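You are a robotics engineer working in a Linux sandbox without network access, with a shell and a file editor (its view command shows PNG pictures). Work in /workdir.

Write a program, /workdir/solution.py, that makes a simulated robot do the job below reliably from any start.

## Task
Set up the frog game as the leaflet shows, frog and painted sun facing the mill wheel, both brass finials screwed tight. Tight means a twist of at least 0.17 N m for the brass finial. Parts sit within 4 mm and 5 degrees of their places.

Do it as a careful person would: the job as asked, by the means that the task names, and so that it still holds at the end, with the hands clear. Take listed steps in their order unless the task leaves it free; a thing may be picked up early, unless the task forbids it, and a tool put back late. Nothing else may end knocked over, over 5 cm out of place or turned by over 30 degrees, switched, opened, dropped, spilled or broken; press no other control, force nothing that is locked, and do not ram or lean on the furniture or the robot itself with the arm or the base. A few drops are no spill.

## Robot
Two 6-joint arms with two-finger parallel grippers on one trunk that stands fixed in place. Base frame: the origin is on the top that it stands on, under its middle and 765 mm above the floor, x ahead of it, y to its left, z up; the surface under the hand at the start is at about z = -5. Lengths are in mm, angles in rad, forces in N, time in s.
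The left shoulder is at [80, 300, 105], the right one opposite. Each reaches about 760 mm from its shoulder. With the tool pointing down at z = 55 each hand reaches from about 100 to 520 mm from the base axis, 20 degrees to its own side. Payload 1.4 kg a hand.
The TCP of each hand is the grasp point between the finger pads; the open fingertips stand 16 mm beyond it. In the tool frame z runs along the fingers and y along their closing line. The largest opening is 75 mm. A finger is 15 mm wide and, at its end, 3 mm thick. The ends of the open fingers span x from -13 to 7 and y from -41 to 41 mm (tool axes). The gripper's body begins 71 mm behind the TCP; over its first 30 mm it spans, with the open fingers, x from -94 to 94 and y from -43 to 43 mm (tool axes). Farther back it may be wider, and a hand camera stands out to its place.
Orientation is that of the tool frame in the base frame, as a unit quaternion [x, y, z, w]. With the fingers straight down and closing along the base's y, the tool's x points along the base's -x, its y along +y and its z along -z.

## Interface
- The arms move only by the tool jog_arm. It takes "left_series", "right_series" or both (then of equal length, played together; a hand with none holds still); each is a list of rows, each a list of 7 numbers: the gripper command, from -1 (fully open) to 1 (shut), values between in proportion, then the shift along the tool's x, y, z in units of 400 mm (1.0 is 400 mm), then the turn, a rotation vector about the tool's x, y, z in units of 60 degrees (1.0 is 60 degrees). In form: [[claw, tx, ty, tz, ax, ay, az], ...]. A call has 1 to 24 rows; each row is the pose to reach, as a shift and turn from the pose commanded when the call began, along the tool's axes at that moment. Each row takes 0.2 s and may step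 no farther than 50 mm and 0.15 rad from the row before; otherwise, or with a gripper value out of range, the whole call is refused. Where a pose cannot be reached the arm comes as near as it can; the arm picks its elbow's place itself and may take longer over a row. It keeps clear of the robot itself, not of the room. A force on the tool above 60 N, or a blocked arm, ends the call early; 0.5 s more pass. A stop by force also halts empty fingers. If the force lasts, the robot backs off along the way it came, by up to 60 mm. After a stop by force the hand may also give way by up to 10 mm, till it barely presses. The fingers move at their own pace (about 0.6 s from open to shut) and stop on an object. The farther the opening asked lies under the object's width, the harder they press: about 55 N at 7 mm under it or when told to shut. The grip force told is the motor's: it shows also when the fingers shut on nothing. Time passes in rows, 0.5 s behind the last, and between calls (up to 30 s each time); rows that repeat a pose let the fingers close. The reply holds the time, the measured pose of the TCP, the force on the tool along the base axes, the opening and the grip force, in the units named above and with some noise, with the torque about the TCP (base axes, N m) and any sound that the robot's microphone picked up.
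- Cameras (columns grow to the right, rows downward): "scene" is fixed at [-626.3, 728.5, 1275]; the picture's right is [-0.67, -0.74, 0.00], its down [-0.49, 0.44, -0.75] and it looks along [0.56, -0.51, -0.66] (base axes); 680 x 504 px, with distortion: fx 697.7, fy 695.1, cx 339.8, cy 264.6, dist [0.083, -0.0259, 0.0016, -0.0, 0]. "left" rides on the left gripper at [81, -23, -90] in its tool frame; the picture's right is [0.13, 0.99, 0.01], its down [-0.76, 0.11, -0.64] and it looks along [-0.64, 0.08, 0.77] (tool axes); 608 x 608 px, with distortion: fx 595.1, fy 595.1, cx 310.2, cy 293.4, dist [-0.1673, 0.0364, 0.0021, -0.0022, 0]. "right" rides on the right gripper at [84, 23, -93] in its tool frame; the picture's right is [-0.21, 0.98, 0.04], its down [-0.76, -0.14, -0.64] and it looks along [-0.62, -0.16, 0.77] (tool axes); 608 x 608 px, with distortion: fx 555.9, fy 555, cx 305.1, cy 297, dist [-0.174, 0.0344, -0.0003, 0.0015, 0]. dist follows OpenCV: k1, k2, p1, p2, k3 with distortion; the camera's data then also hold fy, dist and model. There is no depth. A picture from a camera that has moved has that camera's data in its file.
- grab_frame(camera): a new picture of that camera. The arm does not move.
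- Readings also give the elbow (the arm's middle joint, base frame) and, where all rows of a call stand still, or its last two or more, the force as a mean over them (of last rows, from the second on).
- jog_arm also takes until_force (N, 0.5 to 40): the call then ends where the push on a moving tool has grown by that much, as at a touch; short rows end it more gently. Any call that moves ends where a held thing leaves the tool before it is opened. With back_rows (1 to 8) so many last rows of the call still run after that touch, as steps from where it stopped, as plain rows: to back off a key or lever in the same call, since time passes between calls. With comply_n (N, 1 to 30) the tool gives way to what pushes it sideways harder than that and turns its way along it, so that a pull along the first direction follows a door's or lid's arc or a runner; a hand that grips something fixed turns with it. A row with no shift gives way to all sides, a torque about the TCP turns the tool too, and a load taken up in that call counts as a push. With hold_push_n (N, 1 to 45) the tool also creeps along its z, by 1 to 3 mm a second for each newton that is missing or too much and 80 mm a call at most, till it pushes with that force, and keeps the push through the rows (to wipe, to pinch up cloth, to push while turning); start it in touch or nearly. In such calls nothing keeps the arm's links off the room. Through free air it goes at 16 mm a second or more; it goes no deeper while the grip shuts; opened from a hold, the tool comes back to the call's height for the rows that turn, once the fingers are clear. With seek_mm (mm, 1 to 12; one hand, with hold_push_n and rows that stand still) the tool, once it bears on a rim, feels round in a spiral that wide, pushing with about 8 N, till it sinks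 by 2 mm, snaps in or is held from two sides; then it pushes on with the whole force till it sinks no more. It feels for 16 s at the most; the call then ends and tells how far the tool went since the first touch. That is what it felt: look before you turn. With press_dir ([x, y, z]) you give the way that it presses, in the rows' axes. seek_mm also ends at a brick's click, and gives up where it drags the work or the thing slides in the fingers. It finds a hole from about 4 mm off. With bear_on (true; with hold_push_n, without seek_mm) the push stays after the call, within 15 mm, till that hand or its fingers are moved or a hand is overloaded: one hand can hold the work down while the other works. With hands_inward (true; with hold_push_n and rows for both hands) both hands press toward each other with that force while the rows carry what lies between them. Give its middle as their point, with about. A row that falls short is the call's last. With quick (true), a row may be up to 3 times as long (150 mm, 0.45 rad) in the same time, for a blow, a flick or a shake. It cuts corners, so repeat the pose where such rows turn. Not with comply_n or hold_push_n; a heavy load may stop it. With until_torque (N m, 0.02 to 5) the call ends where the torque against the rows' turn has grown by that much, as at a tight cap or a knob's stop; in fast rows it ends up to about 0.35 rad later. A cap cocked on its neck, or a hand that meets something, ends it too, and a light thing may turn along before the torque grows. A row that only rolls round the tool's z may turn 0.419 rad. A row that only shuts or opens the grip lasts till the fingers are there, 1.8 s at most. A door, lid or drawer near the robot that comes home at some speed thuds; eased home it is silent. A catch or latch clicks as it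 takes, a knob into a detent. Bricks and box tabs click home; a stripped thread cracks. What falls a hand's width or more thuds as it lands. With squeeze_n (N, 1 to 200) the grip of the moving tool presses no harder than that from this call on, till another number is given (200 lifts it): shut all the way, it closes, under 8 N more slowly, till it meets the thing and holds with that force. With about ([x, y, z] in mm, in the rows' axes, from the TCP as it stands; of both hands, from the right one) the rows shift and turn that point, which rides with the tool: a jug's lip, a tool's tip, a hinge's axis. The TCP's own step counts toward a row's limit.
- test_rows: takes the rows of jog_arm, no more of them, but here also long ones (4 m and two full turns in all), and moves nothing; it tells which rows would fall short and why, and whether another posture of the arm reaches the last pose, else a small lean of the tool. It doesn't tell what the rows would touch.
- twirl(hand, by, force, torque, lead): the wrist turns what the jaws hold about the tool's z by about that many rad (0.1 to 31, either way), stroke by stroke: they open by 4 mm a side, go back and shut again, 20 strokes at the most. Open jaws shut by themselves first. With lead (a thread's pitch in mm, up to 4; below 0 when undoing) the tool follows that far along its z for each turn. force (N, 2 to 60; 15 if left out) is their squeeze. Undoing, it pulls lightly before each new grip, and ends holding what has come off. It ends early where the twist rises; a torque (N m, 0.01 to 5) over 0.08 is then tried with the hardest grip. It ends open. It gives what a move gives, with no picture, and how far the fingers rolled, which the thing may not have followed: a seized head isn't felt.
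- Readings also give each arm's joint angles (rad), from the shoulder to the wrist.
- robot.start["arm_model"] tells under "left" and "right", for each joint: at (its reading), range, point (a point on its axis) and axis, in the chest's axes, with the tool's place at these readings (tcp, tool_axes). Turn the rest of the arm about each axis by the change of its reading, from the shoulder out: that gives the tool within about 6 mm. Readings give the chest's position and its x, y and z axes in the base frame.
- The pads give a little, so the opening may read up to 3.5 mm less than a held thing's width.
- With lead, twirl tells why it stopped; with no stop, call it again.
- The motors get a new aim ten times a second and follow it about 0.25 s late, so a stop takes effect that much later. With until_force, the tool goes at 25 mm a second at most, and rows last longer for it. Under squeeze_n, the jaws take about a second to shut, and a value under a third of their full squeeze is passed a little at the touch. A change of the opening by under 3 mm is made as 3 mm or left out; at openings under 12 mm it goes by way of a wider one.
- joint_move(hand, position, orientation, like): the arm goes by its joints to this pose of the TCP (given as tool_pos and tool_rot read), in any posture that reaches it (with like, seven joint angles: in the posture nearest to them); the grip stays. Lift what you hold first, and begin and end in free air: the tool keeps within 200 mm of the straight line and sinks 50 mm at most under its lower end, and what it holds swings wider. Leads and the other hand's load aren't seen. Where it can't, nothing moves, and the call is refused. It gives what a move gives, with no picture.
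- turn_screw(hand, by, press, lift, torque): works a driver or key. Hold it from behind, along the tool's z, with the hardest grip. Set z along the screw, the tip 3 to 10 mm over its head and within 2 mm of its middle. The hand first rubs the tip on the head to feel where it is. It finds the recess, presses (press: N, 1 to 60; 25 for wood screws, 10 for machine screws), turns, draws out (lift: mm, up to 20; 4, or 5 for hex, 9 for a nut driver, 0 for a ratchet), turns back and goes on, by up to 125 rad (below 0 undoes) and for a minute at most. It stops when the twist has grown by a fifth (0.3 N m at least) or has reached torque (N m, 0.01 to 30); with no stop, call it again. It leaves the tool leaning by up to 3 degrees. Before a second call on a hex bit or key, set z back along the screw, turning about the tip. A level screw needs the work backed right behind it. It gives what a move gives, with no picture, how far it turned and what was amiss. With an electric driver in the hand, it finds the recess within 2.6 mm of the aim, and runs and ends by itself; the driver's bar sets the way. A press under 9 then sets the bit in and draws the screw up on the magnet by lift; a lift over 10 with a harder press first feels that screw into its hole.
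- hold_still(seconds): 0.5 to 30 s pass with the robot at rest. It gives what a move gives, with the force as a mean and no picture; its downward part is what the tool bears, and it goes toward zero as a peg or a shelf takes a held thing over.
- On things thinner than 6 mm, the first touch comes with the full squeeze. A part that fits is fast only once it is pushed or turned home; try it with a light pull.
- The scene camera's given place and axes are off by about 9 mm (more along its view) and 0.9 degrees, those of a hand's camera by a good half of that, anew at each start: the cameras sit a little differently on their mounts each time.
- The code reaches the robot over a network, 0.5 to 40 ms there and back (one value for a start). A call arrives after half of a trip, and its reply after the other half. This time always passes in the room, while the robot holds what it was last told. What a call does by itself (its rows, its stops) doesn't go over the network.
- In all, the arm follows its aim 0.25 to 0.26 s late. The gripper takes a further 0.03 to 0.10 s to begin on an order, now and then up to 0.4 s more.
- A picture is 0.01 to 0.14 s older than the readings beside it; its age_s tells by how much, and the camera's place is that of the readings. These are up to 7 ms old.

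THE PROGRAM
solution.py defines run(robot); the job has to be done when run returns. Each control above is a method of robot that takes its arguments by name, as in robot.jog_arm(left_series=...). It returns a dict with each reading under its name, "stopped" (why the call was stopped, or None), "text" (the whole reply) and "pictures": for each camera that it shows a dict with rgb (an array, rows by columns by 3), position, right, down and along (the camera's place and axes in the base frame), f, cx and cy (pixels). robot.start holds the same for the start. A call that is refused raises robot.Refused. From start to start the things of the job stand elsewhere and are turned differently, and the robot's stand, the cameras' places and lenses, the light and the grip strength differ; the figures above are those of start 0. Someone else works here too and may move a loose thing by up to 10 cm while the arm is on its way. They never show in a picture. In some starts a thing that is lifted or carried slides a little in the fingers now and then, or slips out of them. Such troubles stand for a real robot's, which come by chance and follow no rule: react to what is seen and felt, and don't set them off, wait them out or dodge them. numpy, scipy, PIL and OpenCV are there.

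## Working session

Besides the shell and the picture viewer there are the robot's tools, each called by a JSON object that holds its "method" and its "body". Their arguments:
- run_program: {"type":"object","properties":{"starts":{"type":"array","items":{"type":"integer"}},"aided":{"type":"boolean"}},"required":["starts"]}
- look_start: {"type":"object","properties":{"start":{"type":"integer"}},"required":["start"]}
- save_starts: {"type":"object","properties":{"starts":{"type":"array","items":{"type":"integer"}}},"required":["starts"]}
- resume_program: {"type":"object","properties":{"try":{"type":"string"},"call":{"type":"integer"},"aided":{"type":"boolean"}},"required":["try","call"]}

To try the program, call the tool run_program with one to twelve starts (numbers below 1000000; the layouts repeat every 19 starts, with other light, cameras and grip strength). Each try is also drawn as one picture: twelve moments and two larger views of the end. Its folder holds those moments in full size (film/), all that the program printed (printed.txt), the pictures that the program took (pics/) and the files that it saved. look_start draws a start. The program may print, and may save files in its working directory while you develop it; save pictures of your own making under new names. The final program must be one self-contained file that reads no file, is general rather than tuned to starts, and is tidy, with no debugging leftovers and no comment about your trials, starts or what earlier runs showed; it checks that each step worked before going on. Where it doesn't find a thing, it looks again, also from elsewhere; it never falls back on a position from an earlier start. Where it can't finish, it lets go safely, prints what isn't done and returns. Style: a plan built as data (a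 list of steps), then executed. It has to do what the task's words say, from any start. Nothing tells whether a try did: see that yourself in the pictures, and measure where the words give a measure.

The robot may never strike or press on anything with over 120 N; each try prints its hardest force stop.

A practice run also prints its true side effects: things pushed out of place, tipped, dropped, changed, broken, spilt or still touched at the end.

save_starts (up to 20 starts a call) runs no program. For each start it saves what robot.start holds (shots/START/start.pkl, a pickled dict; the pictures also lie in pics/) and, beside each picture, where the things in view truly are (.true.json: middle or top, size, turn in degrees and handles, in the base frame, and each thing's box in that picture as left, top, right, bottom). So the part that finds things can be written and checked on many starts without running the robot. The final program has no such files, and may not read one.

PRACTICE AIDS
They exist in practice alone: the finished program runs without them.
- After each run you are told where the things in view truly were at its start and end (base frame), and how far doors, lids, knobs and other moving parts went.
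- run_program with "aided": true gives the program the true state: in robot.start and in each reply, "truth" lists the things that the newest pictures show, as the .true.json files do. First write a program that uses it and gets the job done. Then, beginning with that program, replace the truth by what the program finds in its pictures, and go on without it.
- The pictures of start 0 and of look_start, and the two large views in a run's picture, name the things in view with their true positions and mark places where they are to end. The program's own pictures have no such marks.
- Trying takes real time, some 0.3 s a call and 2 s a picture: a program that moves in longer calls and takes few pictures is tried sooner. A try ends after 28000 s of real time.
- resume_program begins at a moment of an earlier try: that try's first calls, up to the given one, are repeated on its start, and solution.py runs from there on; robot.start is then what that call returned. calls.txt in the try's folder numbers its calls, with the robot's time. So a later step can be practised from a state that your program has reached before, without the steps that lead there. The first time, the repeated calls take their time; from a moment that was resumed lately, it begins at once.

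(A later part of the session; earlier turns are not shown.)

```bash
cd /workdir; for t in 059_start122 059_start119; do grep "dip\|shaken\|RES\|## step" runs/$t/log.txt | sed 's/^[0-9]* *//; s/shaken [0-9.]* //; s/\.50/.5/; s/\.70/.7/' | awk '{printf "%s ", $0; if ($1=="RES"||$1=="##") print ""}' | grep "X\|##"; done;  grep -h "triangulate" runs/059*/log.txt
```

```text
## step 1 fork 
dip [-0.3 -0.2 0.1] [-0.7 -0.4 0.2] [-3.0 -0.3 0.2] [-1.8 -0.1 0.1] [0.1 -0.4 0.0] [0.9 -0.1 -0.1] [0.9 0.3 0.3] [-0.8 1.2 0.0] RES 2.7 135 X 
dip [0.7 -0.3 -4.7] ## step 4 bridge 
dip [2.0 -1.3 -2.9] [0.3 -0.6 0.3] [-1.9 -0.6 0.3] [-1.1 -2.8 0.5] [0.8 -1.0 -0.8] [0.8 -0.1 -1.3] [1.8 -0.7 -0.4] [0.3 0.8 0.3] RES 1.5 90 X 
dip [3.1 -0.5 -1.6] [1.3 0.0 0.3] [-0.8 0.2 0.2] [0.7 -3.0 0.8] [2.2 -1.2 0.2] [2.8 0.9 -1.2] [2.2 0.1 0.3] [1.2 1.8 0.6] RES 1.5 180 X 
dip [3.7 -1.7 -2.2] [0.6 0.2 0.8] [-1.5 0.6 1.0] [0.4 -2.4 1.3] [2.0 -1.2 0.5] [2.1 -0.7 -0.5] [2.4 -0.6 0.7] [0.3 0.7 1.2] RES 2.7 135 X 
dip [2.7 0.9 -0.5] [0.7 0.5 0.9] [-1.3 0.2 1.1] [-0.2 -2.1 1.4] [2.3 -1.1 1.2] [2.2 0.6 -0.5] [1.3 1.3 1.2] [-1.0 1.1 1.3] RES 2.7 225 X 
dip [1.4 -0.2 -0.6] [0.2 0.7 -6.8] ## step 7 post 
dip [1.3 0.9 -1.1] [-1.5 -0.0 -0.9] [-3.3 0.4 -1.2] [-2.4 0.0 -0.9] [-2.7 0.7 -1.1] [-0.4 1.4 -0.9] [-0.6 1.9 -0.9] [-3.5 1.7 -1.2] RES 1.5 90 X 
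dip [1.2 1.1 -1.0] [-1.5 -0.3 -0.5] [-3.0 0.2 -0.5] [-2.6 -1.0 -0.7] [-1.6 0.3 -0.7] [-1.3 0.2 -0.6] [-1.0 1.3 -0.6] [-2.7 1.3 -0.9] RES 2.7 45 X 
dip [2.2 0.8 -0.7] [0.3 0.2 -0.6] [-1.1 0.4 -0.8] [-0.1 -0.6 -0.5] [0.7 -0.3 -0.7] [2.0 0.1 -0.6] [2.0 -0.2 -0.5] [0.4 0.9 -0.4] RES 2.7 135 X 
## step 1 fork 
dip [0.4 0.6 -0.3] [-0.0 0.0 -0.2] [-2.2 -0.9 -0.3] [-1.0 -0.8 -0.0] [1.3 -0.8 -0.1] [1.8 -0.2 -0.2] [1.5 0.8 -0.1] [-1.6 0.6 -0.1] RES 2.7 315 X 
dip [-0.4 -0.0 -7.0] ## step 4 bridge 
dip [0.2 0.7 -0.1] [-0.2 0.5 0.1] [-3.4 0.8 0.1] [-2.8 -0.5 -0.1] [-0.5 -0.4 -0.2] [1.6 -1.5 -1.4] [1.9 -0.9 -1.0] [1.3 -1.4 -1.4] RES 2.7 135 X 
dip [0.3 0.1 -5.8] ## step 7 post 
dip [1.1 0.7 -0.4] [-2.6 -1.0 -0.4] [-3.2 -1.5 -0.3] [-3.7 -1.7 -0.2] [-0.9 0.3 -0.2] [-0.4 1.7 -0.4] [-0.5 1.8 -0.3] [-2.0 1.4 -0.4] RES 1.5 90 X 
dip [2.5 0.8 -0.5] [1.0 -0.8 -0.0] [-1.0 -0.1 -0.2] [-1.9 -2.3 -0.2] [-1.5 -0.3 0.1] [0.1 0.3 0.1] [0.8 -0.3 0.1] [-0.7 -0.3 -0.2] RES 1.5 270 X 
dip [1.0 1.1 -0.8] [-2.4 -1.1 0.1] [-3.6 -0.6 -0.4] [-3.9 -1.7 0.3] [-3.1 -0.6 -0.1] [-0.9 0.3 0.0] [-0.6 1.2 -0.1] [-1.4 -0.0 -0.2] RES 2.7 225 X 
dip [2.5 1.2 -0.5] [-1.7 -1.1 -0.3] [-3.4 -1.7 -0.8] [-3.1 -3.5 -0.8] [-1.3 -1.6 -0.2] [-1.6 -0.8 -0.4] [-1.1 -0.3 -0.5] [-2.2 0.1 -0.6] RES 2.7 315 X 
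600    triangulate 0.83 [0.2 -0.1 -0.1] 0.83 [0.4 -0.4 -0.3]
786    triangulate 0.86 [0.2 -0.2 -0.1] 0.86 [0.3 -0.4 -0.2]
440    triangulate 0.72 [0.1 -0.0 -0.0] 0.72 [0.1 -0.1 -0.0]
676    triangulate 0.75 [0.1 -0.1 -0.0] 0.75 [0.1 -0.1 -0.1]
729    triangulate 0.84 [0.2 -0.2 -0.1] 0.84 [0.3 -0.2 -0.1]
888    triangulate 0.83 [0.2 -0.1 -0.1] 0.84 [0.3 -0.2 -0.1]
```

```bash
cd /workdir && ls && wc -l src/*.py && ls runs | tail -15
```

```text
__pycache__
b.sh
ba.pkl
ba.py
bad.sh
cabfit.py
cam.py
chk.py
crops.py
dev.py
e1.py
e2.py
e3.py
e4.py
e5.py
e6.py
e7.py
ed.py
ex1.py
ex10.py
ex11.py
ex12.py
ex13.py
ex14.py
ex15.py
ex16.py
ex17.py
ex18.py
ex19.py
ex2.py
ex20.py
ex21.py
ex3.py
ex4.py
ex5.py
ex6.py
ex7.py
ex8.py
ex9.py
exhead.py
fin.py
final.py
fitall.py
frogpose.pkl
kcal.py
kcal2.py
kcal3.py
kin.py
lg.sh
lib.py
mfit.py
mon.sh
mon.txt
mont.py
mv.py
par.sh
pics
runs
shots
sim.py
solution.py
src
src_ctx10
src_ctx11
src_ctx12
src_ctx5
src_ctx9
start0
sv
t1.py
t10.py
t11.py
t12.py
t13.py
t14.py
t15.py
t16.py
t17.py
t18.py
t19.py
t2.py
t20.py
t21.py
t22.py
t23.py
t24.py
t25.py
t26.py
t27.py
t28.py
t29.py
t3.py
t30.py
t31.py
t32.py
t33.py
t34.py
t35.py
t36.py
t37.py
t38.py
t39.py
t4.py
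t40.py
t41.py
t42.py
t43.py
t44.py
t45.py
t46.py
t47.py
t48.py
t49.py
t5.py
t50.py
t51.py
t52.py
t53.py
t54.py
t55.py
t56.py
t57.py
t58.py
t59.py
t6.py
t60.py
t61.py
t62.py
t63.py
t64.py
t65.py
t66.py
t67.py
t68.py
t69.py
t7.py
t70.py
t71.py
t72.py
t73.py
t74.py
t75.py
t76.py
t77.py
t78.py
t79.py
t8.py
t80.py
t81.py
t82.py
t83.py
t84.py
t85.py
t86.py
t87.py
t88.py
t89.py
t9.py
tab.py
tr.py
tru.py
v
vw.py
   126 src/a_base.py
   254 src/b_cam.py
   206 src/b_solid.py
   216 src/c_parts.py
   290 src/d_arm.py
   373 src/e_room.py
   221 src/f_find.py
   291 src/g_scout.py
   433 src/h_fit.py
   169 src/i_job.py
  2579 total
056_start133
056_start87
056_start95
057_start114
057_start115
057_start116
057_start118
057_start119
057_start120
057_start121
057_start122
058_start119
058_start122
059_start119
059_start122
```

```bash
cd /workdir && cat src/f_find.py
```

```text
# ---------------------------------------------------------------- finding things

BEARERS = ("cabinet", "board", "rack")
PARTS = {"panel": 1, "fence": 2, "post": 2, "wheel": 1, "frog": 1, "bridge": 2, "finial": 2, "fork": 2}
BEHIND_BOARD = block(range(160, 261, 20), range(-250, -149, 20), [0])


def lying_doubt(kind, pose, mm, degrees):
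    """A doubt along the room's axes, about the middle of a thing."""
    return spread_about(inv(pose) @ shift(apply(pose, kind.solid.middle)), spread(mm, degrees))


def ways_to_lie(kind, yaws=None):
    """Poses on the ground at the origin, turned in steps that move the outline by a few mm."""
    poses = []
    for rest in kind.rests:
        reach = np.linalg.norm(apply(rest, kind.solid.corners)[:, :2], axis=1).max()
        alike = sum((rest @ twin @ inv(rest))[2, 2] > 0.999 for twin in kind.twins)
        low, high = yaws or (0, 2 * np.pi / alike)
        poses += [turn(Z, yaw) @ rest for yaw in np.linspace(low, high, int((high - low) * reach / 8) + 2)[:-1]]
    return np.array(poses)


def overlap(one, other):
    """How deep two things would lie in each other."""
    return -min(b.kind.solid.distance(apply(inv(b.pose) @ a.pose, a.kind.core)).min()
                for a, b in ((one, other), (other, one)))


def likeness(colours, kind):
    """1 for colours that are those of a kind, down to 0 for those far from it."""
    red, green, blue = np.moveaxis(colours + 0.01, -1, 0)
    return np.clip(2 - np.hypot(green / red - kind.tint[0], blue / red - kind.tint[1]) / kind.tint[2], 0, 1)


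def colours_at(views, points, screens):
    """The colours of the points, wherever they show."""
    colours = [np.zeros((0, 3))]
    for view in views:
        uv = view.project(points)
        shown = view.inside(uv)
        for solid, pose, _ in [*screens, *view.screens]:
            shown &= ~solid.hides(apply(inv(pose), points), apply(inv(pose), view.pose[:3, 3]), 1.5)
        colours.append(sample(view.image, uv)[shown])
    return np.vstack(colours)


def judged(fit, kind, views, screens):
    """A fit with its score marked down where the outline leaves a doubt and the colour is not that of the kind."""
    if fit.weight < 0.72:
        colours = colours_at(views, apply(fit.pose, kind.core), screens)
        fit.score *= 0.5 + 0.5 * likeness(np.median(colours, 0), kind) if len(colours) else 0.5
    return fit


def sun_side(views, pose, screens):
    """Above 0 if the sun is painted on the +y face of a panel at this pose, below 0 if on the other."""
    votes = 0
    for view in views:
        side = unit(apply(inv(pose), view.pose[:3, 3]) - SUN)[1]
        disc = SUN + block(range(-16, 17, 4), [3 * np.sign(side)], range(-12, 21, 4))
        colours = colours_at([view], apply(pose, disc), screens)
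        votes += side * np.where(colours[:, 2] < 0.3 * colours[:, 0], 1, -1).sum()
    return votes


class Finder:
    """Finds things by their outlines in a set of views."""

    SCALE = 3

    def __init__(self, room, views):
        self.room, self.views = room, views
        self.clear = [view.open_map()[::self.SCALE, ::self.SCALE].copy() for view in views]
        self.unknown = [clear.copy() for clear in self.clear]
        self.maps = [view.edge_maps(self.SCALE, view.open_map()) for view in views]
        for thing in room.things:
            self.strike_out(thing)

    def strike_out(self, thing):
        """Takes the edges that a known thing accounts for out of the maps."""
        solid = thing.kind.solid
        for view, maps, unknown in zip(self.views, self.maps, self.unknown):
            _, uv, normal, _ = shown_edges(view, solid, thing.pose, ())
            u, v = np.rint(uv.T / self.SCALE + MAP_BORDER).astype(int)
            for slant, down, right in itertools.product((-1, 0, 1), range(-2, 3), range(-2, 3)):
                cells = (slants(normal) + slant) % SLANTS, v + down, u + right
                maps[cells] = maps[cells].clip(None, 0)
            if len(uv) and thing.kind.name not in BEARERS:
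                unknown *= view.open_map([(solid, thing.pose, 0.0)])[::self.SCALE, ::self.SCALE]
                maps[:] = maps * np.pad(unknown, MAP_BORDER)

    def shares(self, spots, radius):
        """For each view and spot, how well the ground round the spot shows."""
        around = radius * 0.5 * block((-1, 0, 1), (-1, 0, 1), (0,)) + 15 * Z
        return np.array([sample(clear, view.project(spots[:, None] + around) / self.SCALE, cv2.BORDER_CONSTANT).mean(1)
                         * self.room.bare(view.pose[:3, 3], spots + 25 * Z)
                         * np.minimum(1, (300 + 2 * radius) / np.linalg.norm(view.pose[:3, 3] - spots, axis=1))
                         for view, clear in zip(self.views, self.clear)])

    def tinted(self, kind):
        """For each view, a map of what is not yet known and has the colour of a kind."""
        return [cv2.GaussianBlur(likeness(view.image[::self.SCALE, ::self.SCALE], kind) ** 3 * unknown, (0, 0), 2)
                for view, unknown in zip(self.views, self.unknown)]

    def busy(self, kind, spots):
        """The spots, first those where most views show edges in a kind's colour that nothing accounts for."""
        shares, inner = self.shares(spots, 30.0), slice(MAP_BORDER, -MAP_BORDER)
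        edges = [sample(cv2.GaussianBlur(maps[:, inner, inner].max(0).clip(0) * (tinted + 0.03), (0, 0), 8),
                        view.project(spots[None] + 15 * Z) / self.SCALE)[0]
                 for view, maps, tinted in zip(self.views, self.maps, self.tinted(kind))]
        return spots[np.argsort(-(shares * np.sqrt(edges)).sum(0) / (shares.sum(0) + 0.7))]

    def search(self, kind, spots, size, poses):
        """The ten likeliest of the poses, each tried all over tiles of some size round the spots."""
        ticks, tinted, found = np.arange(-size / 2, size / 2, 2.5), self.tinted(kind), []
        core = kind.core[::len(kind.core) // 5 + 1] @ np.swapaxes(poses[:, :3, :3], 1, 2) + poses[:, None, :3, 3]
        tiles = []
        for places in spots[:, None] + block(ticks, ticks, (0,)):
            if kind.name in PARTS:
                places[:, 2] = self.room.level(places)
            high = places[:, 2] > self.room.table + 30
            tiles += [tile for tile in (places[high], places[~high]) if len(tile)]
        middles = np.array([tile.mean(0) for tile in tiles])
        for tile, middle, share in zip(tiles, middles, self.shares(middles, kind.solid.radius).T):
            best, total = [k for k in np.argsort(-share)[:5] if share[k] > 0.2], np.zeros((len(poses), len(tile)))
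            for k in best:
                view = self.views[k]
                uv = view.project(middle + core)[:, :, None] + (view.project(tile) - view.project(middle))
                total += sweep(view, self.maps[k], self.SCALE, kind.solid, shift(middle) @ poses, tile - middle)
                total += 0.2 * kind.small * sample(tinted[k], uv / self.SCALE).mean(1)
            found += [(total[k].max() / (len(best) + 1), shift(tile[total[k].argmax()]) @ poses[k])
                      for k in np.argsort(-total.max(1))[:3] if len(best) > 1]
        chosen = []
        for _, pose in sorted(found, key=lambda f: -f[0]):
            if len(chosen) < 10 and not any(far < 10 and angle < 0.3 for far, angle in (gap(pose, p) for p in chosen)):
                chosen.append(pose)
        return chosen

    def refine(self, kind, pose, mm, degrees):
        middle = apply(pose, kind.solid.middle)
        share = self.shares(middle[None] - 15 * Z, kind.solid.radius)[:, 0]
        views = [self.views[k] for k in np.argsort(-share)[:7] if share[k] > 0.15]
        doubt, screens = lying_doubt(kind, pose, mm, degrees), self.room.screens(middle)
        fit = fit_solid(views, kind.solid, pose, doubt, screens, (12, 8, 5, 3, 2, 2), 0.9)
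        return judged(fit, kind, views, screens)

    def adopt(self, name, fits, least):
        """Adds the best of the fits that lies in no known thing to the room.  Gives the new thing, or None."""
        for fit in sorted(fits, key=lambda f: -f.weight):
            thing = Thing(KINDS[name], fit.pose)
            others = [t for t in self.room.things if t.kind.name not in BEARERS]
            if fit.weight > least and all(overlap(thing, other) < 2 for other in others):
                trace('found', name, fit.weight, thing.middle)
                if name == "panel" and sun_side(self.views, thing.pose, self.room.screens(thing.middle)) < 0:
                    thing.pose = thing.pose @ turn(Z, np.pi)
                self.room.things.append(thing)
                self.strike_out(thing)
                return thing
        return None

    def find_part(self, name, spots, least):
        kind = KINDS[name]
        spots, haunts = self.busy(kind, spots)[:160], [t.pose for t in self.room.haunts if t.kind is kind]
        for first in range(0, len(spots), 40):
            poses = self.search(kind, spots[first:first + 40], TILE, ways_to_lie(kind))
            thing = self.adopt(name, [self.refine(kind, pose, 3, 6) for pose in poses + haunts], least)
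            if thing:
                return thing
        return None

    def find_fixture(self, kind, spots):
        """Finds a thing that stands on the table, about in line with the cabinet."""
        room = self.room
        ahead = heading(room.of("cabinet")[0].pose)
        spots = np.c_[spots[:, :2], np.full(len(spots), room.table)]
        poses = self.search(kind, spots, TILE / 2, ways_to_lie(kind, (ahead - 0.45, ahead + 0.45)))
        return self.adopt(kind.name, [self.refine(kind, pose, (6, 6, 1.5), (0.2, 0.3, 2)) for pose in poses], 0.45)

    def find_at(self, name, pose):
        """Finds a part that stands at about this pose."""
        kind, middle = KINDS[name], apply(pose, KINDS[name].solid.middle)
        views = [self.views[k] for k in np.argsort(-self.shares(middle[None] - 15 * Z, 60.0)[:, 0])[:6]]
        poses = [pose @ about(kind.solid.middle, turn(Z, yaw * DEG)) for yaw in range(-6, 7, 3)]
        doubt = lying_doubt(kind, pose, 3, 2)
        return self.adopt(name, [find_solid(views, kind.solid, poses, 14, doubt, self.room.screens(middle), 0.9)], 0.4)

    def find_rack(self):
        """Finds the rack with the posts, the fences and the panel in it."""
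        rack = self.find_fixture(LADEN_RACK, self.open_ground())
        for name, place in RACK_PLACES if rack else ():
            self.find_at(name, rack.pose @ place)

    def open_ground(self):
        """The spots where a board would lie clear of the known ones."""
        spots = self.room.spots(step=TILE / 2)
        for thing in self.room.things:
            if thing.kind.name in BEARERS:
                beyond = np.abs(apply(inv(thing.pose), spots)[:, :2]) - thing.kind.bounds[0, 1, :2]
                spots = spots[(beyond > [130, 95]).any(1)]
        return spots

    def find_fixtures(self):
        """Finds the big things that are not yet known.  Gives whether none is missing."""
        room = self.room
        if not room.of("board"):
            self.find_fixture(KINDS["board"], self.open_ground())
        if not room.of("rack"):
            self.find_rack()
        if not room.of("leaflet"):
            self.find_fixture(KINDS["leaflet"], apply(room.of("cabinet")[0].pose, BEHIND_BOARD))
        return all(room.of(name) for name in ("board", "rack", "leaflet"))

    def find_parts(self, spots, least):
        """Finds the parts that are not yet known.  Gives whether none is missing."""
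        for name, count in PARTS.items():
            while len(self.room.of(name)) < count and self.find_part(name, spots, least):
                pass
        return all(len(self.room.of(name)) == count for name, count in PARTS.items())
```

```bash
cd /workdir && cat src/g_scout.py
```

```text
# ---------------------------------------------------------------- moving and looking

STAND_BY = {"left": shift(150, 470, 260) @ tool_rot(1.1, 0.7), "right": shift(200, -290, 260) @ tool_rot(0.1, 0.7)}


class Scout:
    """Moves the arms about the room, and finds out with their cameras where things are."""

    def __init__(self, robot):
        self.robot = robot
        self.right, self.left = self.arms = Arm(robot, "right"), Arm(robot, "left")
        self.room = Room(self.arms)
        self.cabinet = None

    # ------------------------------------------------------------ moving

    def travel(self, arm, joints):
        """Takes an arm to a row of joints.  Where it is stopped, it goes back and tries another way."""
        arm.droop, dead_ends = np.zeros(6), []
        for margin in (18.0, 7.0, 12.0, 5.0):
            path = self.room.route(arm, joints, margin, dead_ends)
            if path is not None:
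                arm.follow(path, 30.0 if arm.load else 45.0, 3)
                if not arm.cut_short:
                    return
                dead_ends.append(arm.joints)
                way = np.vstack([np.linspace(a, b, 30) for a, b in zip(path, path[1:])])
                way = way[effort(way, arm.joints).argmin()::-1]
                trace('DEAD END', arm.name, arm.joints, joints)
                arm.follow(way[np.maximum.accumulate(effort(way, way[0])) < 0.5], 30.0)
        raise Trouble(f"the {arm.name} arm finds no way")

    def travel_to(self, arm, tool):
        joints, room = arm.solve(tool)
        if room < -0.01:
            raise Trouble(f"a place is out of the {arm.name} arm's reach")
        self.travel(arm, joints)

    def visit(self, arm, options, costs):
        """Goes to the cheapest of several rows of joints that the arm finds a way to."""
        for k in np.argsort(costs)[:6]:
            try:
                self.travel(arm, options[k])
                return k
            except Trouble:
                continue
        raise Trouble(f"the {arm.name} arm finds no place to look from")

    def stand_by(self, arm):
        if gap(arm.tool, STAND_BY[arm.name])[0] > 20:
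            self.travel_to(arm, STAND_BY[arm.name])

    def draw_in(self, arm):
        """Brings the hand in toward its own shoulder, level, since something may hang over it; then raises it."""
        out = (arm.tool[:3, 3] - arm.base) * [1, 1, 0]
        arm.glide([shift(190 * unit(out) - out + 8 * Z) @ arm.tool], 25.0)
        self.stand_by(arm)

    # ------------------------------------------------------------ pictures

    def picture(self, arm):
        view = arm.picture()
        view.screens += [(solid, other.tool, 3.0) for other in self.arms if other is not arm
                         for solid in (gripper_solid(round(other.width)), other.camera_solid)]
        keep_view(view)
        return view

    def look(self, arm, point, distance, before=(), skip=(), steep=0.5):
        """Takes a picture of a point, from a side unlike those of the views `before`."""
        options, costs = [], []
        for farther, flatter, cost in ((1, 1, 0), (1.35, 1, 0.4), (1.8, 1, 1), (0.75, 1, 2), (1, 0.6, 2.5)):
            joints, sides, hidden = self.room.vantages(arm, point, distance * farther, skip, steep * flatter)
            cost += 0.3 * effort(joints, arm.joints) + 5 * hidden + 3 * stretch(joints)
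            for view in before:
                cost += 3 * np.exp(-(np.linalg.norm(sides - unit(view.pose[:3, 3] - point), axis=1) / 0.7) ** 2)
            options.append(joints)
            costs.append(cost)
        self.visit(arm, np.vstack(options), np.concatenate(costs))
        return self.picture(arm)

    def survey(self, spots, distance, times=3.0):
        """Takes pictures till each of the spots has shown from several sides."""
        arm, room = self.right, self.room
        spots = room.random.permutation(spots) + 15 * Z
        arm.grip(OPEN_WIDTH)
        options = np.array([q for spot in spots[:45] for q in room.vantages(arm, spot, distance, steep=0.6)[0][::3]])
        if not len(options):
            return []
        eyes, lens = arm.forward(options) @ arm.mount, self.picture(arm)
        sides = eyes[:, None, :3, 3] - spots
        uv = lens.pixels(-sides @ eyes[:, :3, :3])
        shown = lens.inside(uv, 40) & (sample(lens.open_map(), uv) > 0.95)
        shown &= (np.linalg.norm(sides, axis=2) < 1.4 * distance) & (unit(sides)[..., 2] > 0.5)
        sides, fresh, wanted, views = unit(sides), np.ones(shown.shape), np.full(len(spots), times), []
        while len(views) < 20:
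            gains = (shown * fresh) @ wanted.clip(0) ** 1.5
            if gains.max() < min(8, len(spots) / 40):
                break
            k = self.visit(arm, options, 0.12 * effort(options, arm.joints) - np.log(gains + 1e-3))
            views.append(self.picture(arm))
            wanted -= shown[k] * fresh[k]
            fresh = np.where(shown[k], np.minimum(fresh, np.linalg.norm(sides - sides[k], axis=2) / 0.5), fresh)
        trace('survey', len(views), len(options), np.histogram(wanted, [-99, 0.5, 1.5, 2.5, 4])[0])
        return views

    # ------------------------------------------------------------ the cabinet

    def register(self, view, rough=False):
        """Finds the cabinet in a view.  Gives whether it was found."""
        cabinet, eye = self.cabinet.pose, view.pose[:3, 3]
        seen = inv(view.pose) @ cabinet

        def bare(placed):
            points = apply(placed, CABINET_EDGES[0])
            shown = unit(eye - points)[:, 2] > 0.13
            things = [(t.kind.solid, t.pose if t.seat is None else placed @ t.seat, 0) for t in self.room.things[1:]]
            for solid, pose, _ in view.screens + things:
                shown[shown] = ~solid.hides(apply(inv(pose), points[shown]), apply(inv(pose), eye), 1.5)
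            return shown

        if rough:
            fits = [fit_cabinet(view, s, (10, 6, 4, 3, 2, 2), (30.0, 0.1), bare(view.pose @ s))
                    for s in guess_cabinet(view, seen) + [seen]]
        else:
            edges, ticks = bare(cabinet), range(-14, 15, 7)
            fits = [fit_cabinet(view, seen, reaches, (2.5, 0.5 * DEG), edges)
                    for reaches in ((14, 9, 5, 3, 2, 2), (5, 3, 2))]
            _, agree, shown = max(fits, key=lambda f: f[1])
            if agree < 0.8 * shown:
                wider = [fit_cabinet(view, shift(off) @ seen, (10, 6, 4, 3, 2, 2), (8.0, 0.6 * DEG), edges)
                         for off in block(ticks, ticks, [0])]
                fits += [fit for fit in wider if fit[1] > 1.2 * agree]
        seen, agree, shown = max(fits, key=lambda f: f[1])
        trace('    register', view.arm.name, rough, int(agree), shown, (inv(cabinet) @ view.pose @ seen)[:3, 3])
        if agree > (120 if rough else 50) and agree > (0.35 if rough else 0.5) * shown:
            view.on_cabinet = inv(seen)
        return view.on_cabinet is not None

    def find_cabinet(self):
        """Looks over the table, first where the scene camera shows green, till the cabinet's top shows."""
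        arm, level = self.right, CABINET_HEIGHT - 5
        hint = green_patch(View(self.robot.start["pictures"]["scene"]), level)
        ahead = [np.array([arm.base[0] + 360, arm.base[1] + aside, level]) for aside in (0, 150, -150, 300)]
        views = []
        for point in ahead if hint is None else [hint, hint] + ahead:
            views.append(self.look(arm, point, min(380, np.linalg.norm((point - arm.base)[:2])), views[-1:]))
            middle = green_patch(views[-1], level)
            self.cabinet = Thing(KINDS["cabinet"], shift(point if middle is None else middle))
            if self.register(views[-1], rough=True):
                seen = views[-1].pose @ inv(views[-1].on_cabinet)
                self.cabinet.pose = shift(*seen[:2, 3], level) @ turn(Z, heading(seen))
                self.room.things = [self.cabinet]
                return views[-1]
        raise Trouble("the cabinet is not to be seen")

    def views_of_cabinet(self, arm, count):
        """Pictures of the cabinet from postures as unlike each other as can be."""
        middle, views = self.cabinet.pose[:3, 3], []
        options = np.vstack([self.room.vantages(arm, middle + [dx, dy, 0], far, [self.cabinet], 0.42)[0]
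                             for dx, dy, far in ((0, 0, 230), (-30, 0, 330), (0, 40 * arm.side, 420))])
        for _ in range(count):
            apart = cdist(options, [v.joints for v in views]).min(1) if views else 0
            self.visit(arm, options, 0.35 * effort(options, arm.joints) + 2 * stretch(options) - apart)
            views.append(self.picture(arm))
            self.register(views[-1], rough=True)
        sight_fingers(arm, views)
        self.stand_by(arm)
        return views

    def calibrate(self):
        """Finds the cabinet, and learns the arms' errors from many views of it."""
        room = self.room
        for arm in self.arms:
            self.draw_in(arm)
        for _ in range(3):
            room.keep_out(np.eye(4), UNSEEN_TABLE)
            views = [self.find_cabinet()]
            room.keep_out(shift(self.cabinet.pose[:3, 3]), UNSEEN_ROUND_CABINET)
            views += self.views_of_cabinet(self.left, 9) + self.views_of_cabinet(self.right, 14)
            calibrate(self.arms, views, self.cabinet)
            views = [view for view in views if self.register(view, rough=True)]
            misses = calibrate(self.arms, views, self.cabinet)
            room.table = self.cabinet.pose[2, 3] - CABINET_HEIGHT
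            trace('calibrated', len(views), np.median(misses), misses.max())
            if max(misses[0], misses[-1], 2 * np.median(misses)) < 3 and len(views) > 14:
                return
        raise Trouble("the views of the cabinet don't agree")

    def watch(self, arm, point, distance, before=(), steep=0.3):
        """Sets a hand to look at a point in the cabinet's frame, such that the cabinet is found in its view."""
        tried = list(before)
        for farther in (1, 1, 1.3, 1.5):
            view = self.look(arm, apply(self.cabinet.pose, point), distance * farther, tried, [self.cabinet], steep)
            if self.register(view) or self.register(view, rough=True):
                return view
            tried.append(view)
            point = 0.6 * point
        raise Trouble("the cabinet is not to be seen")

    def move_cabinet(self, views, least):
        """Takes the cabinet and its fittings to where the views show it, if that is `least` mm away in all of them."""
        seen, was = [view.pose @ inv(view.on_cabinet) for view in views], self.cabinet.pose
        doubts = least + 25 * stretch(np.array([view.joints for view in views]))
        trace('  cabinet', *[gap(pose, was) for pose in seen], doubts)
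        if any(np.hypot(*np.multiply(gap(pose, was), (1, 150))) < doubt for pose, doubt in zip(seen, doubts)):
            return False
        mean = np.average(seen, 0, doubts ** -2)
        self.cabinet.pose = shift(*mean[:2, 3], was[2, 3]) @ turn(Z, heading(mean))
        trace('CABINET', gap(self.cabinet.pose, was))
        for thing in self.room.things:
            if thing.seat is not None:
                thing.pose = self.cabinet.pose @ thing.seat
        return True

    def follow_cabinet(self):
        self.stand_by(self.left)
        self.move_cabinet([self.watch(self.right, -30 * X, 330, steep=0.7)], 2.5)

    def anchor(self, view, landmark=None):
        """Places a view's camera by the cabinet, or else by a thing on it.  Gives whether either showed."""
        if view.on_cabinet is not None or self.register(view):
            moved = self.cabinet.pose @ view.on_cabinet @ inv(view.pose)
        elif landmark:
            doubt = lying_doubt(landmark.kind, landmark.pose, 2.5, 0.2)
            screens = self.room.screens(landmark.middle, [landmark])
            fit = fit_solid([view], landmark.kind.solid, landmark.pose, doubt, screens, (16, 11, 7, 4, 3, 2, 2), 0.05)
            trace('    mark', view.arm.name, fit.score, fit.shown, fit.pose[:3, 3] - landmark.pose[:3, 3])
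            if fit.weight < 0.45:
                return False
            moved = landmark.pose @ inv(fit.pose)
        else:
            return False
        view.pose = moved @ view.pose
        view.screens[0] = (view.screens[0][0], moved @ view.screens[0][1], 1.0)
        return True

    # ------------------------------------------------------------ the parts

    def take_stock(self):
        """Finds the things on the table, looking again if one is missing."""
        room, views = self.room, []
        for distance in (380, 330):
            views += self.survey(room.spots(), distance, 2.0)
            if Finder(room, views).find_fixtures():
                break
        unseen = [box for box, name in zip(UNSEEN_ROUND_CABINET[1:], ("rack", "leaflet")) if not room.of(name)]
        room.keep_out(self.cabinet.pose, UNSEEN_ROUND_CABINET[:1] + unseen)
        spots = room.spots(*[arg for board in room.of("board") for arg in (board.middle, 310)])
        for distance, least in ((310, 0.56), (260, 0.5)):
            views += self.survey(spots, distance)
            if Finder(room, views).find_parts(spots, least):
                break
        room.keep_out(self.cabinet.pose, BEHIND_CABINET + unseen)

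    def seek(self, name, near):
        """Looks for a part in ever wider circles round a point."""
        self.stand_by(self.left)
        views = []
        for radius, distance, least in ((150, 280, 0.55), (330, 320, 0.52), (np.inf, 300, 0.46)):
            spots = self.room.spots(near, radius)
            views += self.survey(spots, distance)
            thing = views and Finder(self.room, views).find_part(name, spots, least)
            if thing:
                self.room.haunts = []
                return thing
        raise Trouble(f"a {name} is not to be found")

    def examine(self, thing):
        """Finds a part's exact pose in close views from several sides."""
        kind, views, on_cabinet = thing.kind, [], self.room.level(thing.middle) > self.room.table + 30
        self.stand_by(self.left)
        if on_cabinet:
            place = inv(self.cabinet.pose) @ thing.pose
            self.follow_cabinet()
            thing.pose = self.cabinet.pose @ place
        for _ in range(3):
            views.append(self.look(self.right, thing.middle, 150 + 1.2 * kind.solid.radius, views, [thing]))
            self.right.set_width(OPEN_WIDTH)
        wobbles = [0.2 if on_cabinet and self.anchor(view) else 0.7 for view in views]
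        screens, doubt = self.room.screens(thing.middle, [thing]), lying_doubt(kind, thing.pose, 3, 4)
        poses = [about(thing.middle, turn(Z, k * 4 / kind.solid.radius)) @ thing.pose for k in range(-2, 3)]
        fits = [find_solid(views, kind.solid, poses, 8, doubt, screens, wobbles),
                fit_solid(views, kind.solid, thing.pose, doubt, screens, (12, 8, 5, 3, 2, 2), wobbles)]
        fit = judged(max(fits, key=lambda f: f.weight), kind, views, screens)
        trace(' examine', kind.name, fit.weight, fit.shown, gap(fit.pose, thing.pose), np.abs(fit.slips).max())
        keep_fit(views, kind.name, fit)
        if fit.weight < 0.4 + kind.solid.radius / 900:
            raise Lost(thing, "is not where it was")
        thing.pose = fit.pose
```

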